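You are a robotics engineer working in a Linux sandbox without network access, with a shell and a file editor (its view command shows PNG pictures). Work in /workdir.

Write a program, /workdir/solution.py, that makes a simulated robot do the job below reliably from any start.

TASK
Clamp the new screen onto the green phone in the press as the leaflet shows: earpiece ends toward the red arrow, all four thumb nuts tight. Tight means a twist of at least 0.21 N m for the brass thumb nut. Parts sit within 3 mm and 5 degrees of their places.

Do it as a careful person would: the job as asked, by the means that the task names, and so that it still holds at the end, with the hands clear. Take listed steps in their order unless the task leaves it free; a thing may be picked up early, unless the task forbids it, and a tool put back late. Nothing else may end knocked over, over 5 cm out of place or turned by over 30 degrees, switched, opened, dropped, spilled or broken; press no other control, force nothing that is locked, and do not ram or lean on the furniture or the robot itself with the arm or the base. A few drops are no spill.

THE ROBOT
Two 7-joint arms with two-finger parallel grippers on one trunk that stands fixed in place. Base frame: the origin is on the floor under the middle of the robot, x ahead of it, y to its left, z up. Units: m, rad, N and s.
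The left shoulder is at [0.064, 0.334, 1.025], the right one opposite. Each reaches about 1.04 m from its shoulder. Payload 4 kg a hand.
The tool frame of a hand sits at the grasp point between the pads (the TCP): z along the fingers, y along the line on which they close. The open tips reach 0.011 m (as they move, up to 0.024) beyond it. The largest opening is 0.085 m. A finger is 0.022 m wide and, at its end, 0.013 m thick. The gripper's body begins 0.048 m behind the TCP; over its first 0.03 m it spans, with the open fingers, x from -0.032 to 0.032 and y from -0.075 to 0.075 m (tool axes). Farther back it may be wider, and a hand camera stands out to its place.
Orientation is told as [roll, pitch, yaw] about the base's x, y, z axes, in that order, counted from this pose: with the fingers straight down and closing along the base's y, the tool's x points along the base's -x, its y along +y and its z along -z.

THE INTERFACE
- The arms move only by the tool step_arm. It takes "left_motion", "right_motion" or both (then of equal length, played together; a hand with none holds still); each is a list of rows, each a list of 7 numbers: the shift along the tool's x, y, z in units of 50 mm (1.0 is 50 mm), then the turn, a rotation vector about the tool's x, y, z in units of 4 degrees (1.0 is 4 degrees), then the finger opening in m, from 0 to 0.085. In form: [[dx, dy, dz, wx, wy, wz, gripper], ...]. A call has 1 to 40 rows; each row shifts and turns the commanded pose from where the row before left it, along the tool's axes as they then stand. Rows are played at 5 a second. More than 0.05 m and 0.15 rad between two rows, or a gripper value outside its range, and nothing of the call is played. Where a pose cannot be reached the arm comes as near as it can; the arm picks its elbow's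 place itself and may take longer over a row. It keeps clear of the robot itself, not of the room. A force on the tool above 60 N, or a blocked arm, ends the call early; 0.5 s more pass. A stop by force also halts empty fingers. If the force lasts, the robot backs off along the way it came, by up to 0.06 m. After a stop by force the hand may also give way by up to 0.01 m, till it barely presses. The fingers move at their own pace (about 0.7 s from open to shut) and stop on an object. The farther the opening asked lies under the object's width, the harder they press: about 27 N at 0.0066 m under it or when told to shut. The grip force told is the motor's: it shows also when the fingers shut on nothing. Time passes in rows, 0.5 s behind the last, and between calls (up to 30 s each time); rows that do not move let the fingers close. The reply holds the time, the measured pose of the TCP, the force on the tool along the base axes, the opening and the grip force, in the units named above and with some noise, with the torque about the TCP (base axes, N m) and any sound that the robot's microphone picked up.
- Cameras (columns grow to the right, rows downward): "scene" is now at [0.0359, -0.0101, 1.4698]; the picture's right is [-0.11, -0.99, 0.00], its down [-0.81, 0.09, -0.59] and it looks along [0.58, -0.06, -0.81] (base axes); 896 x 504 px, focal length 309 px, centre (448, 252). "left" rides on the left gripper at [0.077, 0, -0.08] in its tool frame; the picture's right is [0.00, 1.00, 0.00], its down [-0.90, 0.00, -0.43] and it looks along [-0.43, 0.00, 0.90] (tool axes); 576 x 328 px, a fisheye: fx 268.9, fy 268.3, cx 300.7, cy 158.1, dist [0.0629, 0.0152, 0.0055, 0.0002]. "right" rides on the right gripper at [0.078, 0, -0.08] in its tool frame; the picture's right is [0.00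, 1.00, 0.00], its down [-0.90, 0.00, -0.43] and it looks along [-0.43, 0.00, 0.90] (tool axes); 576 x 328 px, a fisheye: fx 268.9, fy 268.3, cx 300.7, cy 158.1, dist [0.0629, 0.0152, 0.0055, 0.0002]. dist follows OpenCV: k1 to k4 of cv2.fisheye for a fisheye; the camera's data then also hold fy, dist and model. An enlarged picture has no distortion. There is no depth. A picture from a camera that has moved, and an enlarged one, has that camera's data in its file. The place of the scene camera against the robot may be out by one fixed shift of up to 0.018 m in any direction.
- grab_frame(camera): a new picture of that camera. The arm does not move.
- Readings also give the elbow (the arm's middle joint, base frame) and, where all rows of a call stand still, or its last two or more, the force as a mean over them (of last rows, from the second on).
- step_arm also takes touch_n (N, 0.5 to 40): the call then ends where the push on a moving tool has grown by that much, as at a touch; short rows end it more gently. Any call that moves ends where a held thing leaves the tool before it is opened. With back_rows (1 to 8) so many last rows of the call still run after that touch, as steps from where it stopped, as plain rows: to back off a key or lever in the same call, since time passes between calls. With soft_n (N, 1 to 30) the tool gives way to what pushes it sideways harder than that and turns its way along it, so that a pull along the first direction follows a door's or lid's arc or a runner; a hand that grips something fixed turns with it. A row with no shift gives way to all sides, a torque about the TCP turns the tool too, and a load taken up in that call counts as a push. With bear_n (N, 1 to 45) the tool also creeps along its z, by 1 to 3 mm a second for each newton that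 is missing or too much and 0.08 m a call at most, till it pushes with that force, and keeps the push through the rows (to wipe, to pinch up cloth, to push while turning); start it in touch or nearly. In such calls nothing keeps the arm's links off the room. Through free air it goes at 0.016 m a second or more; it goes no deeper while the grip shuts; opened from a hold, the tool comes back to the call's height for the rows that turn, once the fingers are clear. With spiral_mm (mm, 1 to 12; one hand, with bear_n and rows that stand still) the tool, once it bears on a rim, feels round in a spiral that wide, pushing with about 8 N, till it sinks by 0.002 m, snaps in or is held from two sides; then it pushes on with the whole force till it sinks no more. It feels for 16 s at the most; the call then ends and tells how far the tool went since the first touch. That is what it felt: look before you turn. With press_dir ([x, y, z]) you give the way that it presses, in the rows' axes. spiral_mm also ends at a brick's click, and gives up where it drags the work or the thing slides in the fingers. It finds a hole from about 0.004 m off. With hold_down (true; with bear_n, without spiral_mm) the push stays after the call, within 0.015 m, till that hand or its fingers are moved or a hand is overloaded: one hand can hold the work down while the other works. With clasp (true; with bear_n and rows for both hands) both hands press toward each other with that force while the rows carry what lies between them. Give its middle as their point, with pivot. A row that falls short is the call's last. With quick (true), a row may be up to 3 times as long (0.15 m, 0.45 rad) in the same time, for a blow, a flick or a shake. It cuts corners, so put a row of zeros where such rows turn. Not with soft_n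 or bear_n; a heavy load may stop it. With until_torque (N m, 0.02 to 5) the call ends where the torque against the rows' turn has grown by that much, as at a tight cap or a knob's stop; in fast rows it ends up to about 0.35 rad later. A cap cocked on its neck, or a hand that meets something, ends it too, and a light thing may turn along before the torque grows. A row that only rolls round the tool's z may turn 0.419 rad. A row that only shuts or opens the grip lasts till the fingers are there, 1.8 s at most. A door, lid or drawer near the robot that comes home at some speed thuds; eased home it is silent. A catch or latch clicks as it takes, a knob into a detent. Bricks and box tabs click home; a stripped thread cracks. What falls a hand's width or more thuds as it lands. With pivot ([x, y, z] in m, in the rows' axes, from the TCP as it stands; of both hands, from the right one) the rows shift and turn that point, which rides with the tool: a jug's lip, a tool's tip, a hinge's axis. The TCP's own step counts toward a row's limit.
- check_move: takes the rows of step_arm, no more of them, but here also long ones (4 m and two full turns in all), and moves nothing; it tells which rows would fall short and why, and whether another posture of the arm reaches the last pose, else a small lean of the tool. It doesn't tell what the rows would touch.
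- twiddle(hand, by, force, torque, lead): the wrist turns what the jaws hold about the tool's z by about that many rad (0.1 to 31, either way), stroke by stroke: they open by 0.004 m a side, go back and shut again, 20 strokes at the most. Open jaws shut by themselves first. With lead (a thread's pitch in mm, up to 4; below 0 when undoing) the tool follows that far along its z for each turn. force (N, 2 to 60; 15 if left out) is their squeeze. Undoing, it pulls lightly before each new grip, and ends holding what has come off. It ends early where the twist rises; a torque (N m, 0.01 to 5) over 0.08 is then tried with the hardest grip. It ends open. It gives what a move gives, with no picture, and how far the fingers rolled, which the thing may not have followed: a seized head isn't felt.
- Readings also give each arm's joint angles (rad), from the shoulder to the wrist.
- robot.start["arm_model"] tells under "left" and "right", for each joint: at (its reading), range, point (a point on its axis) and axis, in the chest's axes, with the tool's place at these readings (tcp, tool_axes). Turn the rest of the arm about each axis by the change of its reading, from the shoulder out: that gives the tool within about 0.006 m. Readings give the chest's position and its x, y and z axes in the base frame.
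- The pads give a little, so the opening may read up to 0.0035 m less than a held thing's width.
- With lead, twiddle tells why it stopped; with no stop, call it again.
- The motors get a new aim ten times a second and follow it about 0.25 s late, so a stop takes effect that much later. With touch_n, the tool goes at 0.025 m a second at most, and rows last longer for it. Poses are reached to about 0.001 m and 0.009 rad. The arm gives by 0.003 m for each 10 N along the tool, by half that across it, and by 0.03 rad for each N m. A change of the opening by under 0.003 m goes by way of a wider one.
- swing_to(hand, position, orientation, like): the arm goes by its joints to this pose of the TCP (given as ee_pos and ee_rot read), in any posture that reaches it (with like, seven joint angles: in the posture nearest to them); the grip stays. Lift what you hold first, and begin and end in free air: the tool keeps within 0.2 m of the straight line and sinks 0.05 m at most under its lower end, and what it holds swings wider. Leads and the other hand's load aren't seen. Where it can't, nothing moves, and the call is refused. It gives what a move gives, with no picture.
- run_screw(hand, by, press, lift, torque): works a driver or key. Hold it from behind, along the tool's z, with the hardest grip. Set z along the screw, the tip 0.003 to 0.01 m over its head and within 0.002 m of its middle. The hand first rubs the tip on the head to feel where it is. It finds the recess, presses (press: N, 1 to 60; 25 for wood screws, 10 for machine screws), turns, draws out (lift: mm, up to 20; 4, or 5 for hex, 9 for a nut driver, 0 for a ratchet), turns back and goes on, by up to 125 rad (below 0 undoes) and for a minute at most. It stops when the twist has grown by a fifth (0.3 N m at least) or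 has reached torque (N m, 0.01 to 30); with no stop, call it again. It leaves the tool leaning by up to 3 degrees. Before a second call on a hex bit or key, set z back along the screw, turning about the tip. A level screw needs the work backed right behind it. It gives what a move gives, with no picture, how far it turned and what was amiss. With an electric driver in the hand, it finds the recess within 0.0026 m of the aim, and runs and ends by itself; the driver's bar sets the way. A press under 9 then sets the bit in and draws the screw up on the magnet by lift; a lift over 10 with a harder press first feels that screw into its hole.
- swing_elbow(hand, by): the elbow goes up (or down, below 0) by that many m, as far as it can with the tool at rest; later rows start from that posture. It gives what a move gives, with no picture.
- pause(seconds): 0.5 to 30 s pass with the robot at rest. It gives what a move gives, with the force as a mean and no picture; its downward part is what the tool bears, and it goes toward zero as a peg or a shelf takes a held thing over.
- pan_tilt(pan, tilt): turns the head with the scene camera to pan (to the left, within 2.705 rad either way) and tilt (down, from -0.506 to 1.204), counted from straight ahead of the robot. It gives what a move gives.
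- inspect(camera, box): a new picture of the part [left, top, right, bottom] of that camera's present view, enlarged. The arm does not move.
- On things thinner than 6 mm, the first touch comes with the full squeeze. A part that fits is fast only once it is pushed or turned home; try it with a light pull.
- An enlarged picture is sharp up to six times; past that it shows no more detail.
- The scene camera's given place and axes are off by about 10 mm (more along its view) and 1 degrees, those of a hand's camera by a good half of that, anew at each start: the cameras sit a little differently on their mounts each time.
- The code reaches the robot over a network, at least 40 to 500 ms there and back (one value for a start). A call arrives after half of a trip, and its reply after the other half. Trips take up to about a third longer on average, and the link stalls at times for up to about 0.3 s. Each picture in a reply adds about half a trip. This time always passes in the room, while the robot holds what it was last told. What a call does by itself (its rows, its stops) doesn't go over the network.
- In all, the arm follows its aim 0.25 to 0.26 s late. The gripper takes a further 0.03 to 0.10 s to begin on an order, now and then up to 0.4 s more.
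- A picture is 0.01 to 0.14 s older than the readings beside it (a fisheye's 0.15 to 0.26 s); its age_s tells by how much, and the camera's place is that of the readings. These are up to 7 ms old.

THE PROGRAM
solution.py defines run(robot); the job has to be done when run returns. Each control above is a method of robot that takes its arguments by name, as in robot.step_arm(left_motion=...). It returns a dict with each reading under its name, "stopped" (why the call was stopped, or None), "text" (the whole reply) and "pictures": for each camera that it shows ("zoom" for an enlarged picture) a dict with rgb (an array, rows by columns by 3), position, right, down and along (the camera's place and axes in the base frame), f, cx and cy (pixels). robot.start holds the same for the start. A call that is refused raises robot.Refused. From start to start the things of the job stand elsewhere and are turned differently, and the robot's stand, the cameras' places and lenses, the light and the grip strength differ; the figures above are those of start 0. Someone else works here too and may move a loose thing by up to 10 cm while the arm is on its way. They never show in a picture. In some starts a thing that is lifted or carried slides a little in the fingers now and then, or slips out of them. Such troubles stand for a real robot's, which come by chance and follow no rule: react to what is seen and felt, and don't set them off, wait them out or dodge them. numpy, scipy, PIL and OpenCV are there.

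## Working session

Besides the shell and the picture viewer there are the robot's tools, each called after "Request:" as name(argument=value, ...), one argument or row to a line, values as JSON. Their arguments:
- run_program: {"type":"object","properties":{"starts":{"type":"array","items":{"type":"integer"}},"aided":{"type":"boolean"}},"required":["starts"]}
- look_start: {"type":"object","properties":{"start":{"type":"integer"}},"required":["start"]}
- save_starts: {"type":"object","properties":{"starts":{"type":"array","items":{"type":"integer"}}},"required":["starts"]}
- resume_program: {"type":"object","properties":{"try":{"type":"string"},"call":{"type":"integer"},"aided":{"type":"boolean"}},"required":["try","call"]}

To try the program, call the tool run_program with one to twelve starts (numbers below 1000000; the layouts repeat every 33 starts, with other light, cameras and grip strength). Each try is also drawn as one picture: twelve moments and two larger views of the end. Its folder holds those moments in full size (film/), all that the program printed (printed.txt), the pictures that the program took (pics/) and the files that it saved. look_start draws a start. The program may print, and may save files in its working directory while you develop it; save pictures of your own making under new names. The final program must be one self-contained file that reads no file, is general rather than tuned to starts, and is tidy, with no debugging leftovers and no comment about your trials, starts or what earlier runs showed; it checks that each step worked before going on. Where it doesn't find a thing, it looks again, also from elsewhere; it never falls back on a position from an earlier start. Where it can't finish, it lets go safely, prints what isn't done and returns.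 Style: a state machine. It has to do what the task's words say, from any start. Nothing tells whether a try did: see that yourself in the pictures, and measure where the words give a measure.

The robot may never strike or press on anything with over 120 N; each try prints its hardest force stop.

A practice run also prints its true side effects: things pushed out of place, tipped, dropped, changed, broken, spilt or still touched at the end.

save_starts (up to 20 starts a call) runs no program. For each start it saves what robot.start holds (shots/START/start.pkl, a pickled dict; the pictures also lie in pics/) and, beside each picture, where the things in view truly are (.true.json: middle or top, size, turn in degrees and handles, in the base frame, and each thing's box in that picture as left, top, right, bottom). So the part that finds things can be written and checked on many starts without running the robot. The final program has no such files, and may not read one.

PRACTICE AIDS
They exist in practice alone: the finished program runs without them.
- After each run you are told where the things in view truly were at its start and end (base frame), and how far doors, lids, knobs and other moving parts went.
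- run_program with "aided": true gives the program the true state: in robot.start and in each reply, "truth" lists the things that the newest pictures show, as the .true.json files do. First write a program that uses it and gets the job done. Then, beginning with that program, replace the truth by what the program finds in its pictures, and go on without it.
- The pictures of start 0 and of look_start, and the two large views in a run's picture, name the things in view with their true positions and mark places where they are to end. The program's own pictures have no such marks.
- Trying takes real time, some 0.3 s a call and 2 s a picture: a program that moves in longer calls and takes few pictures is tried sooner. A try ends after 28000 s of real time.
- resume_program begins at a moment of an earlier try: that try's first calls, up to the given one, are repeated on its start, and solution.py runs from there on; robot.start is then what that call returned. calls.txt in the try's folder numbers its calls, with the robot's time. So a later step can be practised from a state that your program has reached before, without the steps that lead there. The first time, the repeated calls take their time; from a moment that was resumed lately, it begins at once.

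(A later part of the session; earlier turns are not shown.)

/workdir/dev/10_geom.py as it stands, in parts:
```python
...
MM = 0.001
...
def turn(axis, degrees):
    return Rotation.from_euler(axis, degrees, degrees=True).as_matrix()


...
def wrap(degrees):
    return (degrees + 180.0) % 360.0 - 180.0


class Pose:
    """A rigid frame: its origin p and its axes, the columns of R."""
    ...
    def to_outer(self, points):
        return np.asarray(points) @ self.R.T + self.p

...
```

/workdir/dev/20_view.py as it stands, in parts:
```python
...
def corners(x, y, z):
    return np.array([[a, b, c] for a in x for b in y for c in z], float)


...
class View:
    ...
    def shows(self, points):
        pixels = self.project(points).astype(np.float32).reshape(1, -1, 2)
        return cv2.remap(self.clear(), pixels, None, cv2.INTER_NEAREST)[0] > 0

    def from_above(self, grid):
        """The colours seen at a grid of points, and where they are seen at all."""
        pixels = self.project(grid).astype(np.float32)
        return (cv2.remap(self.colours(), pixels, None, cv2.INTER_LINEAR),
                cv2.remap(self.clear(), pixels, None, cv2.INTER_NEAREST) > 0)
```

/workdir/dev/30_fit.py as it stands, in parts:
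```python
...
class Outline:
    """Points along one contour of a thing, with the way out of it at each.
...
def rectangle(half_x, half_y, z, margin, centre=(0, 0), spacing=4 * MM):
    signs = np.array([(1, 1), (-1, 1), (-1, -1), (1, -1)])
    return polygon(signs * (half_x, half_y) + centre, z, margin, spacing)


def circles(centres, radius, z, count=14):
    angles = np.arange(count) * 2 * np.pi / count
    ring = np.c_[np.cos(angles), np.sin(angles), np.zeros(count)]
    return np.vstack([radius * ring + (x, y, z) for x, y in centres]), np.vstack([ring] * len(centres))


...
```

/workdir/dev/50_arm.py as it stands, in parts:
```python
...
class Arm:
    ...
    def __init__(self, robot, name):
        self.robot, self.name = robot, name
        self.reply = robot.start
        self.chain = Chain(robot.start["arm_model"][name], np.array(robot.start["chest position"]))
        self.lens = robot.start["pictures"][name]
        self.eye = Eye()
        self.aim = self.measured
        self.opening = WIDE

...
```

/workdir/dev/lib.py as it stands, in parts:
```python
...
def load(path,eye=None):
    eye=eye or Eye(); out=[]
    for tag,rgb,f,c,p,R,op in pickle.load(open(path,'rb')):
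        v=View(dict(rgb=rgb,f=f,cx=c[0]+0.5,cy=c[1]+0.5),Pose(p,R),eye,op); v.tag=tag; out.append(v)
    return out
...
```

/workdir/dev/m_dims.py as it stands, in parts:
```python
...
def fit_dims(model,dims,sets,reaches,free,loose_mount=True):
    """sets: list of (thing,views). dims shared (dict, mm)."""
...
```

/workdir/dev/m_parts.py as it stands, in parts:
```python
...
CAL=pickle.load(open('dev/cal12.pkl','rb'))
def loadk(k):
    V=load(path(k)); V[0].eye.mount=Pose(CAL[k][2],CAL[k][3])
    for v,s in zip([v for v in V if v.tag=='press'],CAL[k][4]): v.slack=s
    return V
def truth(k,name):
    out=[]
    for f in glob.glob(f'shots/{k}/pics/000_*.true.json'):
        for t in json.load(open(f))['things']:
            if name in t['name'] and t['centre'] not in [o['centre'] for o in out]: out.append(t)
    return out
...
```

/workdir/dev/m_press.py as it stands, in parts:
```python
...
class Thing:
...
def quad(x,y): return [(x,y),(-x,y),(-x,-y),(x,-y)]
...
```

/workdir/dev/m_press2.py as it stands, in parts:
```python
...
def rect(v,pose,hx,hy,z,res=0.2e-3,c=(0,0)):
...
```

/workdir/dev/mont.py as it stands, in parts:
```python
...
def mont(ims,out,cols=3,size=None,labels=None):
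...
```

View /workdir/pics/m2.png

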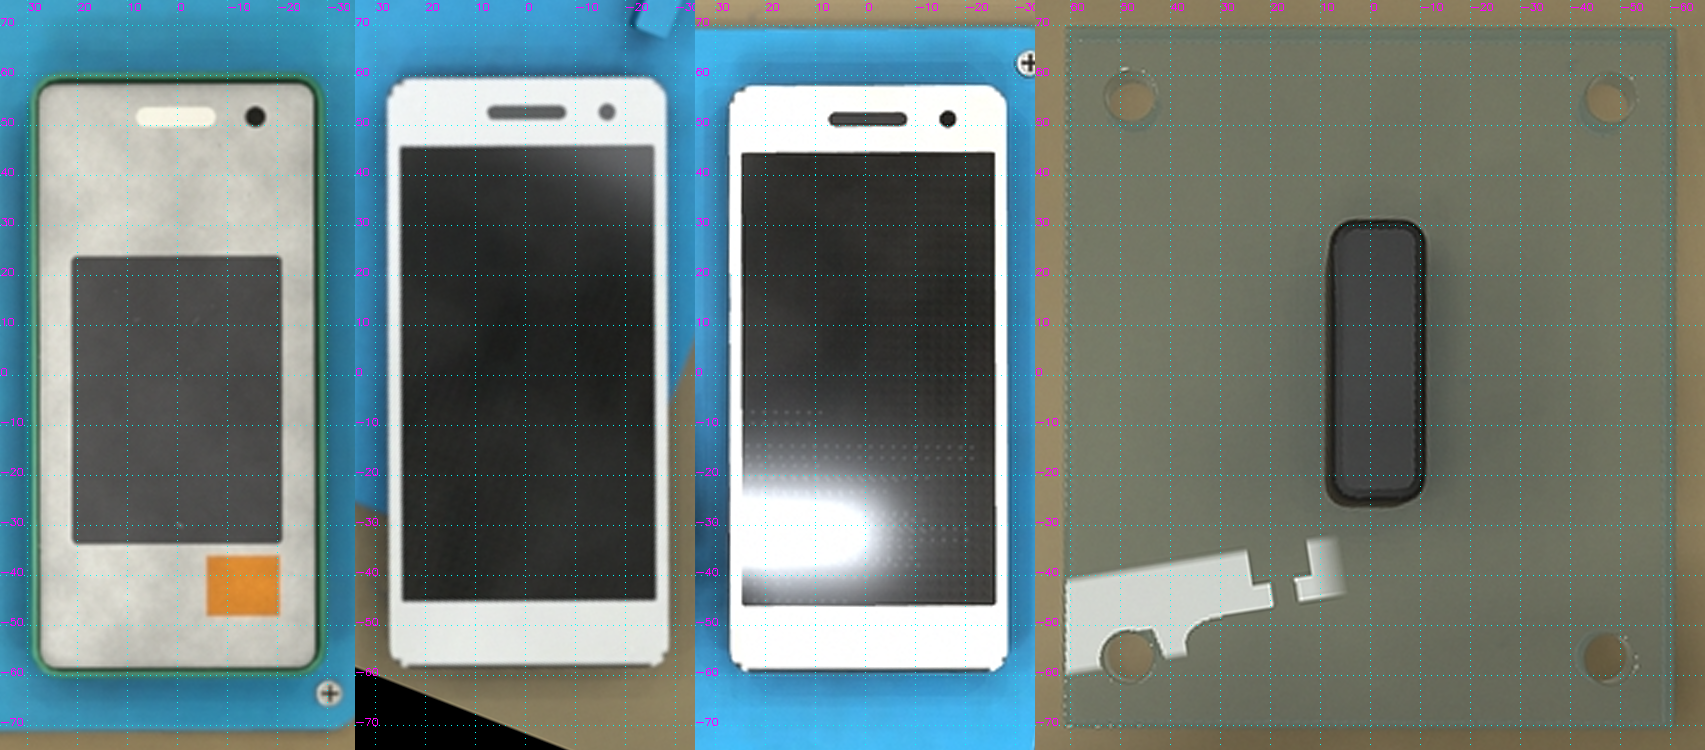

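```bash
cd /workdir; cat > dev/m_parts2.py <<'EOF'
from m_parts import *
def phone1(d):
    z=d['fz']
    return [Outline(*rectangle(d['fx'],d['fy'],z,.005,spacing=0.0061),'light',1,wall=z-d['rz']),
            Outline(*rectangle(d['bx'],d['by'],z+d['bz'],.002,(d['bc'],0),spacing=0.0043),'light',-1),
            Outline(*rectangle(d['cx'],d['cy'],z+d['cz'],.0015,(d['c0'],d['c1']),spacing=0.0052),'warm',1,fine=True),
            Outline(*circles([(d['dx'],d['dy'])],d['dr'],z,8),'light',-1,fine=True)]
def screen1(d):
    z=d['z']
    return [Outline(*rectangle(d['ox'],d['oy'],z,.005,spacing=0.0061),'light',1,wall=d['w']),
            Outline(*rectangle(d['bx'],d['by'],z,.002,(d['bc'],0),spacing=0.0053),'light',-1),
            Outline(*rectangle(d['sx'],d['sy'],z,.001,(d['sc'],0),spacing=0.0035),'light',-1,fine=True),
            Outline(*circles([(d['sc'],d['dy'])],d['dr'],z,8),'light',-1,fine=True)]
def pad1(d):
    return [Outline(*rectangle(d['ox'],d['oy'],d['z'],.005,spacing=0.0043),'red',1,wall=d['w'])]
def plate1(d):
    return [Outline(*rectangle(d['ox'],d['oy'],d['z'],.004,spacing=0.0061),'warm',-1,wall=d['w']),
            Outline(*circles(quad(56e-3,48e-3),d['hr'],d['hz']),'warm',1,wall=d['hz']-d['z'],fine=True),
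            Outline(*rectangle(d['gx'],d['gy'],d['gz'],.004,spacing=0.0029),'light',-1,wall=d['gw'])]
def nut1(d):
    return [Outline(*circles([(0,0)],d['r'],d['z'],40),'warm',1,wall=d['w']),
            Outline(*circles([(0,0)],d['hr'],d['z'],16),'light',-1,fine=True)]
SPEC={'green phone':(phone1,dict(fz=2.5,rz=4.5,fx=59,fy=28,bx=29,by=21,bz=0,bc=-5,cx=6.1,cy=7.2,cz=0,c0=-42.3,c1=-13.2,dx=51.8,dy=-15.5,dr=2),(.06,.03)),
 'new screen':(screen1,dict(z=1.5,ox=59,oy=28,w=3,bx=45.4,by=25.4,bc=0,sx=1.4,sy=8,sc=52,dy=-16.3,dr=1.7),(.06,.03)),
 'pad':(pad1,dict(z=2.5,ox=60.5,oy=29.5,w=5),(.06,.03)),
 'plate':(plate1,dict(z=-11,ox=70,oy=61,w=6,hr=5,hz=-17,gx=25,gy=8,gz=17,gw=28),(.07,.06)),
 'nut':(nut1,dict(r=13.6,z=7.5,w=15,hr=4),(.014,.014))}
VV=[loadk(k) for k in range(12)]
for name in sys.argv[1:]:
    model,D,(hx,hy)=SPEC[name]; sets=[]
    for k in range(12):
        for t in truth(k,name):
            pose=Pose(t['centre'],turn('z',t['yaw']+90))
            pts=pose.to_outer(corners((-hx,0,hx),(-hy,0,hy),(0,)))
            vs=[v for v in VV[k] if v.tag!='over' and v.shows(pts).mean()>0.6]
            if not vs: continue
            tl=0.2 if t['tilt'] else 0.005
            T=Thing(model({a:b*MM for a,b in D.items()}),pose,[.0004]*3+[tl,tl,0.01 if name!='nut' else 1e-5])
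            fit([T],vs,[6*MM]*4+[3*MM]*4+[1.5*MM]*3)
            print((k,len(vs),round(float(T.match),2),t['tilt'],round(T.pose.tilt,1)),end=' ')
            if T.match>0.5: sets.append((T,vs))
    print()
    fit_dims(model,D,sets,[2*MM]*3+[1*MM]*4,D.keys(),loose_mount=False)
    print('off',np.std([T.pose.p-T.expected.p for T,_ in sets],0)*1e3)
EOF
python3 dev/m_parts2.py 'green phone' 'new screen' pad plate nut
```

```text
(0, 1, 0.91, 10, 9.5) (1, 1, 0.94, 9, 10.2) (2, 1, 0.96, 14, 13.7) (3, 1, 0.98, 0, 0.1) (4, 1, 0.96, 6, 7.6) (5, 1, 0.97, 1, 1.1) (7, 3, 0.85, 1, 0.2) (9, 1, 0.97, 10, 9.4) (10, 1, 1.0, 1, 1.2) 
fz=3.37(0.36) rz=3.30(0.38) fx=58.43(0.09) fy=27.45(0.05) bx=28.94(0.05) by=21.16(0.04) bz=-0.19(0.12) bc=-4.86(0.05) cx=6.00(0.05) cy=7.32(0.05) cz=-0.14(0.18) c0=-42.24(0.09) c1=-13.21(0.06) dx=51.96(0.10) dy=-15.89(0.08) dr=2.01(0.05)
res [(0, 451, -0.01, 0.1), (1, 439, 0.01, 0.09), (2, 91, 0.0, 0.13), (3, 64, -0.02, 0.18)]
off [0.2  0.2  0.13]
(0, 1, 0.68, 14, 13.5) (2, 1, 0.93, 0, 0.2) (3, 1, 0.82, 6, 6.1) (4, 1, 0.78, 0, 0.1) (5, 1, 0.85, 1, 0.4) (6, 1, 0.71, 10, 13.3) (8, 1, 0.93, 13, 12.3) (9, 1, 0.87, 8, 8.8) (11, 2, 0.76, 19, 19.9) 
z=1.88(0.36) ox=58.27(0.09) oy=27.74(0.05) w=0.32(0.11) bx=45.31(0.07) by=25.33(0.04) bc=-0.39(0.05) sx=1.32(0.05) sy=7.75(0.07) sc=51.54(0.09) dy=-15.99(0.10) dr=1.58(0.06)
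res [(0, 446, 0.0, 0.16), (1, 432, 0.0, 0.14), (2, 85, 0.04, 0.15), (3, 40, 0.0, 0.14)]
off [0.36 0.31 0.15]
(0, 1, 1.0, 0, 0.0) (0, 1, 1.0, 16, 17.1) (1, 1, 1.0, 0, 0.1) (1, 1, 0.96, 1, 3.9) (2, 1, 1.0, 8, 8.8) (2, 1, 1.0, 6, 6.4) (3, 1, 0.99, 8, 10.2) (3, 1, 1.0, 6, 6.6) (4, 1, 0.98, 2, 5.7) (4, 2, 1.0, 12, 13.1) (5, 1, 1.0, 2, 4.0) (5, 1, 0.99, 2, 5.6) (6, 4, 1.0, 0, 0.1) (6, 2, 1.0, 11, 12.4) (7, 1, 1.0, 7, 7.4) (7, 1, 0.97, 2, 3.9) (8, 1, 0.99, 13, 14.5) (8, 1, 1.0, 15, 15.8) (9, 1, 0.98, 9, 9.4) (9, 1, 1.0, 2, 2.6) (10, 1, 0.94, 18, 19.2) (10, 1, 1.0, 2, 5.0) (11, 1, 1.0, 6, 6.2) (11, 1, 1.0, 13, 12.1) 
z=2.16(0.32) ox=60.54(0.08) oy=29.50(0.05) w=2.94(0.45)
res [(0, 2141, -0.0, 0.16)]
off [0.32 0.25 0.17]
(0, 1, 0.87, 0, 0.3) (1, 1, 0.92, 0, 0.4) (2, 1, 0.82, 0, 0.4) (3, 1, 0.87, 0, 0.6) (4, 1, 0.82, 0, 0.3) (5, 1, 0.86, 0, 0.3) (6, 1, 0.85, 0, 0.1) (7, 1, 0.81, 0, 0.3) (8, 1, 0.91, 0, 0.5) (9, 1, 0.85, 0, 0.5) (10, 1, 0.77, 0, 0.2) (11, 1, 0.83, 0, 0.0) 
z=-9.97(0.20) ox=70.07(0.04) oy=61.08(0.03) w=7.35(0.37) hr=4.79(0.03) hz=-16.93(0.19) gx=25.77(0.04) gy=8.80(0.03) gz=14.67(0.21) gw=24.05(0.22)
res [(0, 913, 0.0, 0.11), (1, 630, 0.01, 0.26), (2, 576, 0.01, 0.11)]
off [0.29 0.25 0.19]
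(0, 2, 0.67, 0, 0.0) (1, 1, 0.68, 0, 0.0) (1, 1, 0.73, 0, 0.0) (1, 5, 0.63, 0, 0.1) (1, 1, 0.7, 0, 0.0) (2, 1, 0.49, 0, 0.0) (2, 1, 0.68, 0, 0.0) (2, 2, 0.59, 0, 0.0) (3, 1, 0.8, 0, 0.1) (3, 1, 0.62, 0, 0.0) (3, 1, 0.68, 0, 0.0) (4, 1, 0.41, 0, 0.0) (4, 1, 0.75, 0, 0.0) (4, 5, 0.68, 0, 0.0) (5, 1, 0.68, 0, 0.0) (5, 2, 0.55, 0, 0.0) (5, 1, 0.68, 0, 0.0) (6, 1, 0.7, 0, 0.0) (7, 1, 0.53, 0, 0.0) (7, 2, 0.67, 0, 0.1) (7, 1, 0.79, 0, 0.0) (8, 1, 0.7, 0, 0.0) (8, 1, 0.7, 0, 0.0) (8, 3, 0.66, 0, 0.0) (9, 3, 0.62, 0, 0.1) (9, 1, 0.56, 0, 0.0) (9, 2, 0.37, 0, 0.0) (9, 1, 0.7, 0, 0.0) (10, 1, 0.71, 0, 0.0) (10, 2, 0.56, 0, 0.0) (10, 2, 0.61, 0, 0.0) (11, 2, 0.57, 0, 0.0) (11, 3, 0.62, 0, 0.1) 
r=13.49(0.02) z=8.18(0.18) w=9.89(0.08) hr=3.92(0.01)
res [(0, 1628, -0.02, 0.55), (1, 678, 0.01, 0.27)]
off [0.32 0.25 0.15]
```

```bash
cd /workdir; cat > dev/m_tab.py <<'EOF'
from m_parts import *
import matplotlib; matplotlib.use('Agg'); import matplotlib.pyplot as plt
fig,ax=plt.subplots(1,1,figsize=(13,9))
for k in range(20):
    s=pickle.load(open(f'shots/{k}/start.pkl','rb'))
    fp=truth(k,'flip phone'); off=np.array(fp[0]['centre'][:2])-(0.5,0.245) if fp else np.zeros(2)
    row=[]
    for name,c in (('pad','orange'),('green phone','g'),('new screen','k'),('plate','c'),('nut','y')):
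        for t in truth(k,name):
            p=np.array(t['centre'][:2]); a=np.radians(t['yaw']+90); d=np.array([np.cos(a),np.sin(a)])*(0.02 if name!='nut' else 0.002)
            q=p-off
            ax.plot([-(q-d)[1],-(q+d)[1]],[(q-d)[0],(q+d)[0]],c=c,lw=3); ax.text(-q[1],q[0],str(k),fontsize=8)
            rr=np.linalg.norm(p-(0.06,-0.33)); rl=np.linalg.norm(p-(0.06,0.33))
            if rr>0.71: row.append(f"{name}@{p} ax{wrap(t['yaw']+90):.0f} t{t['tilt']} R{rr:.3f} L{rl:.3f}")
    print(k,off.round(2),np.array(s['chest position']).round(3) if 0 else '',row)
ax.set_aspect('equal'); ax.grid(); plt.tight_layout(); plt.savefig('pics/m2.png',dpi=90)
EOF
python3 dev/m_tab.py
```

```text
Traceback (most recent call last):
  File "/workdir/dev/m_tab.py", line 2, in <module>
    import matplotlib; matplotlib.use('Agg'); import matplotlib.pyplot as plt
    ^^^^^^^^^^^^^^^^^
ModuleNotFoundError: No module named 'matplotlib'
```

View /workdir/pics/m2.png

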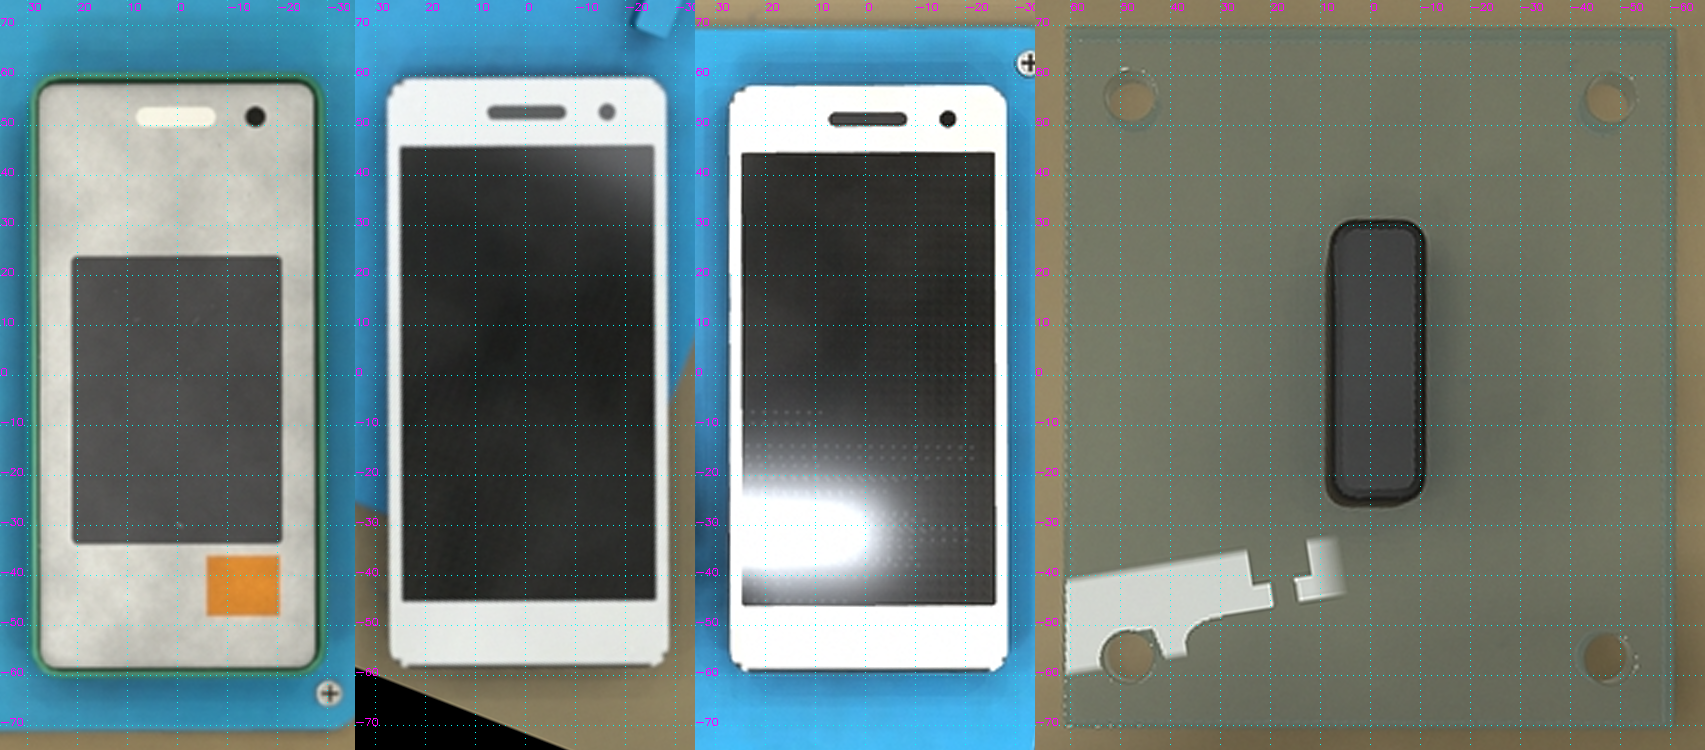

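```bash
cd /workdir; cat > dev/m_tab.py <<'EOF'
from m_parts import *
im=np.full((760,1150,3),255,np.uint8)
def px(p): return (int((0.25-p[1])*1400),int((0.88-p[0])*1400))
cv2.rectangle(im,px((0.674,-0.1)),px((0.486,-0.23)),(150,150,150),2)
for k in range(20):
    fp=truth(k,'flip phone'); off=np.array(fp[0]['centre'][:2])-(0.5,0.245) if fp else np.zeros(2)
    row=[]
    for name,c in (('pad',(0,140,255)),('green phone',(0,160,0)),('new screen',(0,0,0)),('plate',(255,200,0)),('nut',(0,200,200))):
        for t in truth(k,name):
            p=np.array(t['centre'][:2]); a=np.radians(t['yaw']+90); d=np.array([np.cos(a),np.sin(a)])*(0.02 if name!='nut' else 0.002)
            q=p-off
            cv2.line(im,px(q-d),px(q+d),c,3); cv2.putText(im,str(k),px(q),0,0.4,(0,0,255))
            rr=np.linalg.norm(p-(0.06,-0.33)); rl=np.linalg.norm(p-(0.06,0.33))
            if rr>0.71: row.append(f"{name[-6:]}@{p} ax{wrap(t['yaw']+90):.0f} t{t['tilt']} R{rr:.3f} L{rl:.3f}")
    print(k,off.round(2),row)
cv2.imwrite('pics/m2.png',im)
EOF
python3 dev/m_tab.py
```

```text
0 [0. 0.] ['pad@[0.7 0.1] ax-175 t16 R0.770 L0.682']
1 [0. 0.] ['pad@[0.79 0.11] ax-8 t1 R0.850 L0.760', 'screen@[ 0.74 -0.12] ax92 t2 R0.711 L0.816']
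2 [-0.1  -0.05] []
3 [-0.05 -0.05] []
4 [-0.1  -0.05] []
5 [0. 0.] ['pad@[0.66 0.14] ax-155 t2 R0.758 L0.626', 'nut@[ 0.76 -0.1 ] ax1 t0 R0.732 L0.817']
6 [ 0.   -0.05] []
7 [0. 0.] ['pad@[0.72 0.12] ax115 t2 R0.801 L0.690']
8 [0. 0.] ['pad@[0.69 0.11] ax-25 t15 R0.764 L0.666', 'screen@[ 0.7  -0.01] ax-170 t13 R0.717 L0.723']
9 [0. 0.] ['pad@[0.65 0.13] ax-75 t2 R0.749 L0.620']
10 [0. 0.] ['pad@[0.78 0.12] ax-6 t2 R0.847 L0.747']
11 [-0.05  0.  ] [' phone@[0.58 0.17] ax-180 t0 R0.717 L0.545']
12 [0. 0.] ['pad@[0.67 0.15] ax179 t0 R0.776 L0.632', 'nut@[ 0.75 -0.15] ax-69 t0 R0.715 L0.839']
13 [ 0.05 -0.05] ['pad@[0.73 0.1 ] ax-155 t2 R0.794 L0.711', 'screen@[ 0.76 -0.04] ax-55 t11 R0.751 L0.790']
14 [0. 0.] []
15 [0. 0.] ['pad@[0.7  0.07] ax12 t0 R0.756 L0.687']
16 [0. 0.] ['pad@[0.64 0.1 ] ax111 t9 R0.721 L0.627']
17 [ 0.05 -0.05] [' phone@[0.74 0.11] ax9 t0 R0.813 L0.714']
18 [ 0.05 -0.1 ] ['pad@[ 0.79 -0.03] ax-91 t5 R0.789 L0.817']
19 [0. 0.] ['pad@[0.69 0.05] ax44 t5 R0.739 L0.695']
```

View /workdir/pics/m2.png

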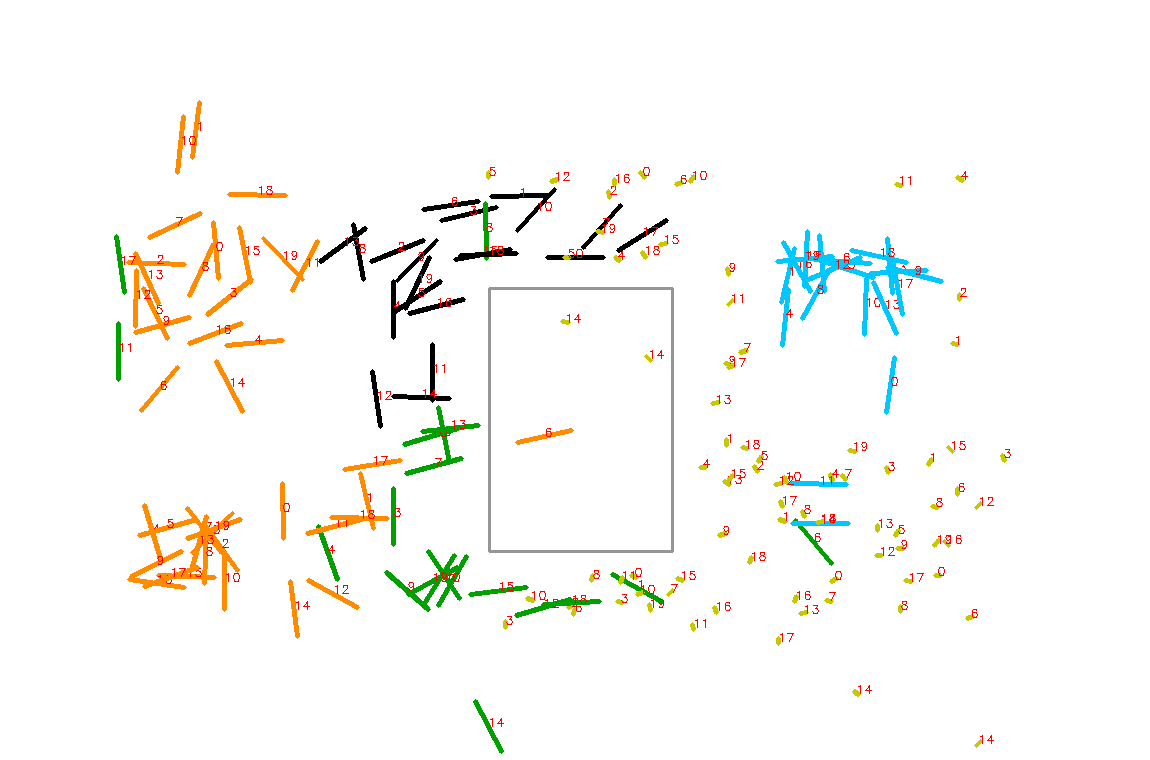

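```bash
cd /workdir; cat > dev/m_map.py <<'EOF'
from m_parts import *
xs=np.arange(1.0,0.22,-0.002); ys=np.arange(0.36,-0.72,-0.002)
grid=np.stack([*np.meshgrid(xs,ys,indexing='ij'),np.full((len(xs),len(ys)),0.742)],-1)
ims=[]
for k in map(int,sys.argv[1:]):
    V=loadk(k)
    a=[v.from_above(grid) for v in V[:2]]
    im=np.where((ys<-0.16)[None,:,None],a[0][0]*a[0][1][...,None],a[1][0]*a[1][1][...,None]).astype(np.uint8).copy()
    for x in np.arange(0.3,1.0,0.1): r=int(round((1.0-x)/0.002)); im[r,::4]=(255,0,255); cv2.putText(im,'%.1f'%x,(0,r),0,0.4,(255,0,255))
    for y in np.arange(-0.7,0.35,0.1): r=int(round((0.36-y)/0.002)); im[::4,r]=(255,0,255); cv2.putText(im,'%.1f'%y,(r,385),0,0.4,(255,0,255))
    ims.append(im)
mont(ims,'pics/m2.png',3,labels=sys.argv[1:])
EOF
python3 dev/m_map.py 0 1 2 3 4 5 6 7 8 9 10 11
```

```text
(no output)
```

View /workdir/pics/m2.png

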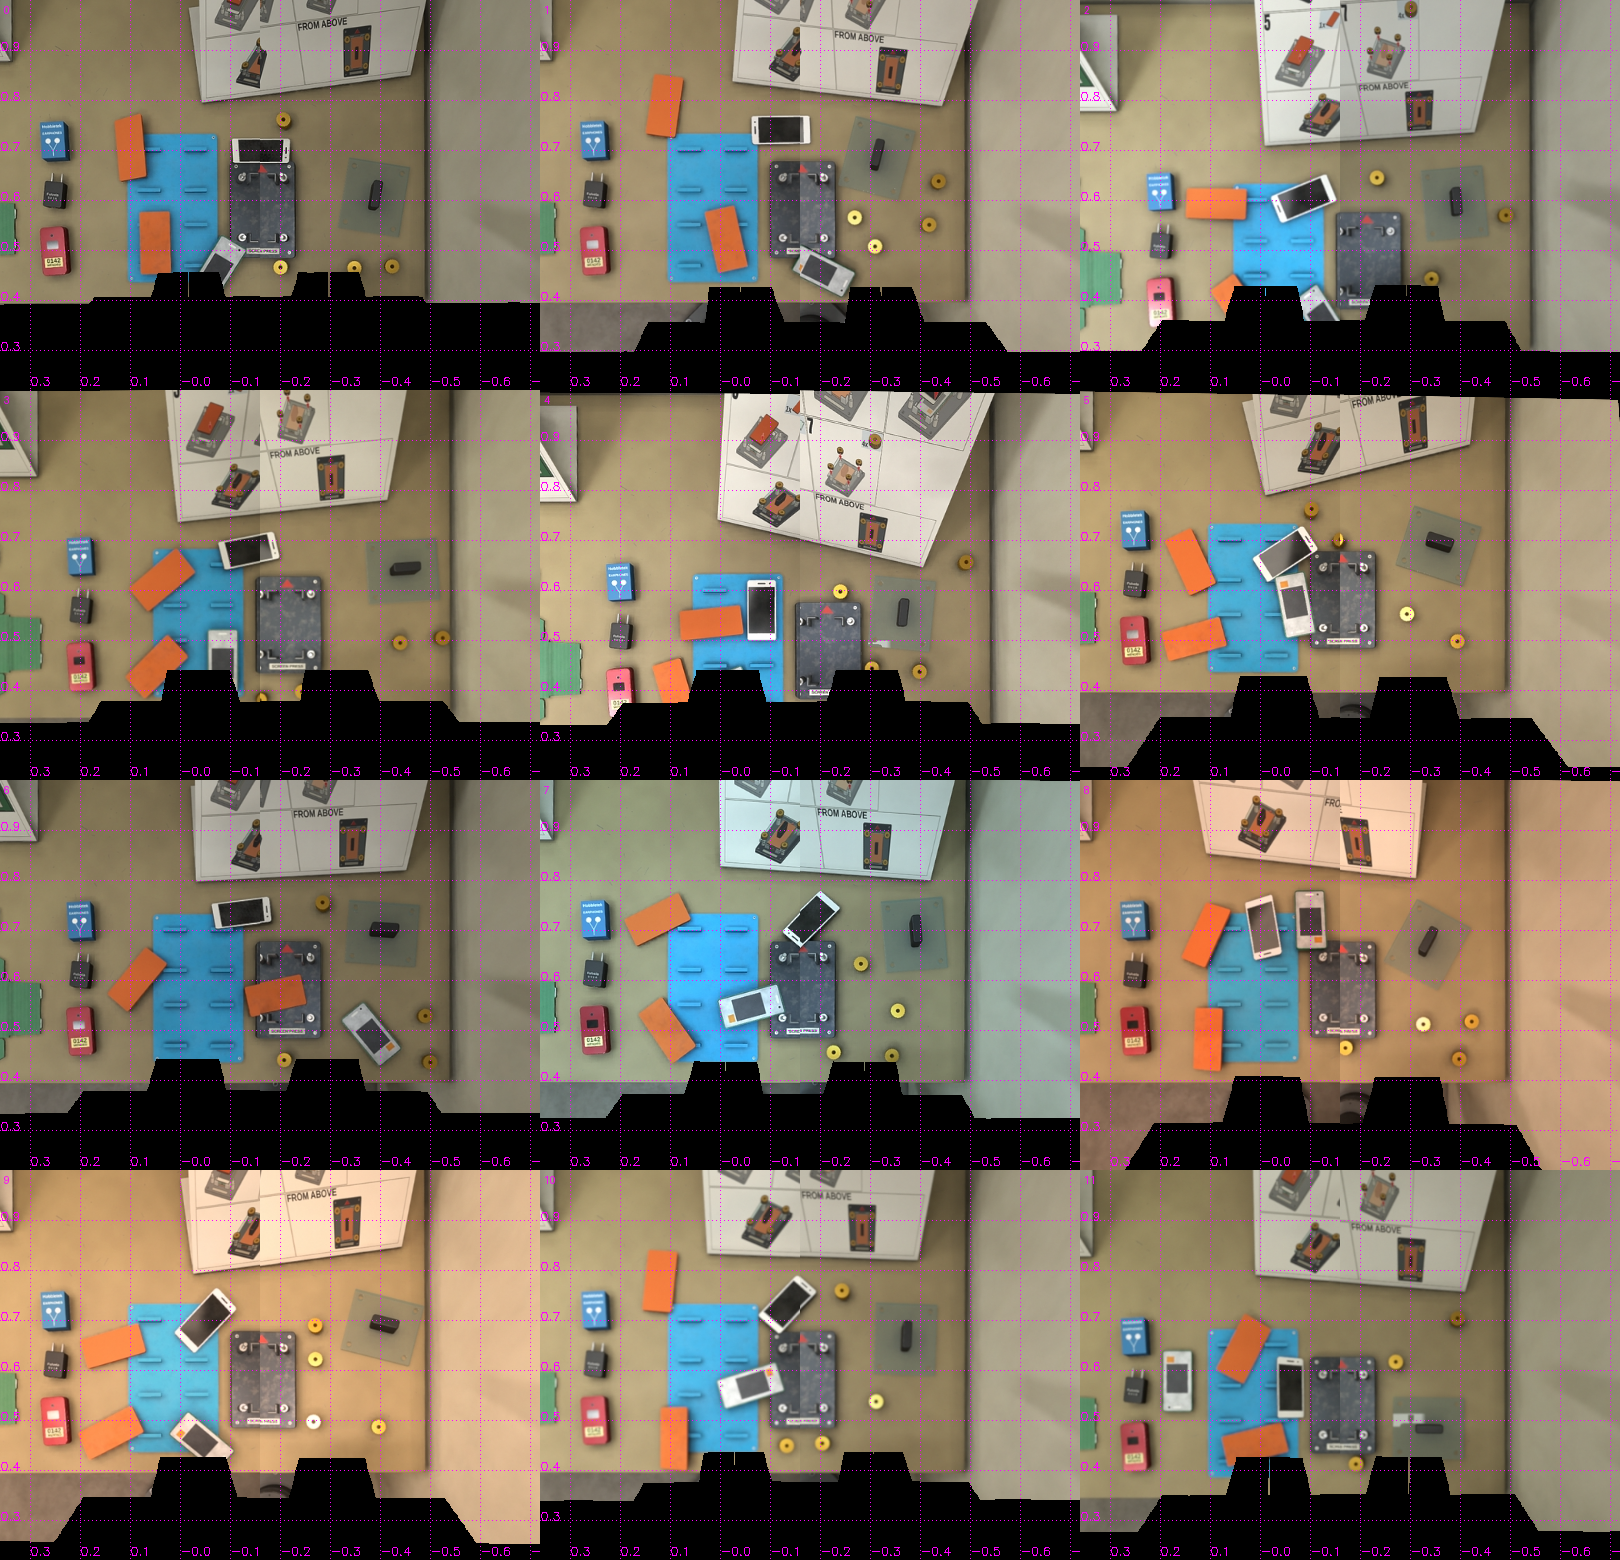

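```bash
cd /workdir; cat > dev/m_rack.py <<'EOF'
from m_parts import *
def rack1(d):
    o=[Outline(*rectangle(d['ox'],d['oy'],d['z'],.008,spacing=0.0101),'blue',1,wall=d['w'])]
    for sx in (1,-1):
        for x in (d['x0'],d['x1']):
            for sy in (1,-1):
                p,n=rectangle(d['rx'],d['ry'],d['rz'],.002,(sx*x,sy*d['yc']),spacing=0.0071)
                o.append(Outline(p,n,'light',1,fine=True))
    return o
D=dict(ox=148,oy=90,z=3,w=3,x0=36,x1=116,yc=45,rx=3,ry=22,rz=11)
sets=[];ims=[]
for k in range(12):
    V=loadk(k); vs=[v for v in V if v.tag=='mid'][:2]
    c=CAL[k][0]+[0.005,0.18,-0.012]
    T=Thing(rack1({a:b*MM for a,b in D.items()})[:1],Pose(c),[1,1,.0002,1e-4,1e-4,1])
    fit([T],vs,[8*MM]*4+[3*MM]*4+[1.5*MM]*3)
    print(k,T.matches,(T.pose.p-CAL[k][0])*1e3,round(T.pose.yaw,2)); sets.append((T,vs))
    if k==6: ims=[rect(v,T.pose,.155,.095,0.011,0.3e-3) for v in vs]
fit_dims(lambda d:rack1(d)[:1],D,sets,[3*MM]*3+[1*MM]*3,['ox','oy','w'],loose_mount=False)
fit_dims(rack1,D,sets,[3*MM]*3+[1*MM]*3,['x0','x1','yc','rx','ry','rz'],loose_mount=False)
mont(ims,'pics/m2.png',2)
EOF
python3 dev/m_rack.py
```

```text
0 [0.81 0.74] [  4.96 180.48 -12.19] 0.21
1 [1.   0.91] [  5.31 179.94 -12.11] 0.06
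2 [0.62 0.7 ] [  5.07 180.13 -12.12] 0.21
3 [0.8  0.71] [  5.25 179.92 -12.22] 0.19
4 [0.78 0.88] [  4.66 179.73 -12.18] 0.1
5 [0.62 0.65] [  5.24 179.18 -12.16] 0.01
6 [0.92 0.73] [  4.57 179.69 -12.3 ] -0.01
7 [0.68 0.84] [  4.92 180.05 -12.29] -0.27
8 [0.77 0.53] [  5.82 179.86 -12.21] 0.16
9 [0.72 0.75] [  4.77 179.57 -12.19] 0.16
10 [0.68 0.96] [  5.62 179.45 -12.12] -0.13
11 [0.85 0.7 ] [  5.3  179.85 -12.12] 0.19
ox=147.76(0.08) oy=89.78(0.03) w=3.00(3.16)
res [(0, 1029, -0.0, 0.08)]
x0=33.98(0.02) x1=113.92(0.03) yc=45.98(0.02) rx=3.42(0.01) ry=22.85(0.02) rz=10.99(0.10)
res [(0, 1030, -0.01, 0.09), (1, 385, -0.0, 0.16), (2, 365, -0.18, 0.32), (3, 171, 0.02, 0.1), (4, 144, -0.1, 0.34), (5, 350, 0.07, 0.17), (6, 250, 0.07, 0.18), (7, 145, -0.07, 0.16), (8, 151, -0.01, 0.23)]
```

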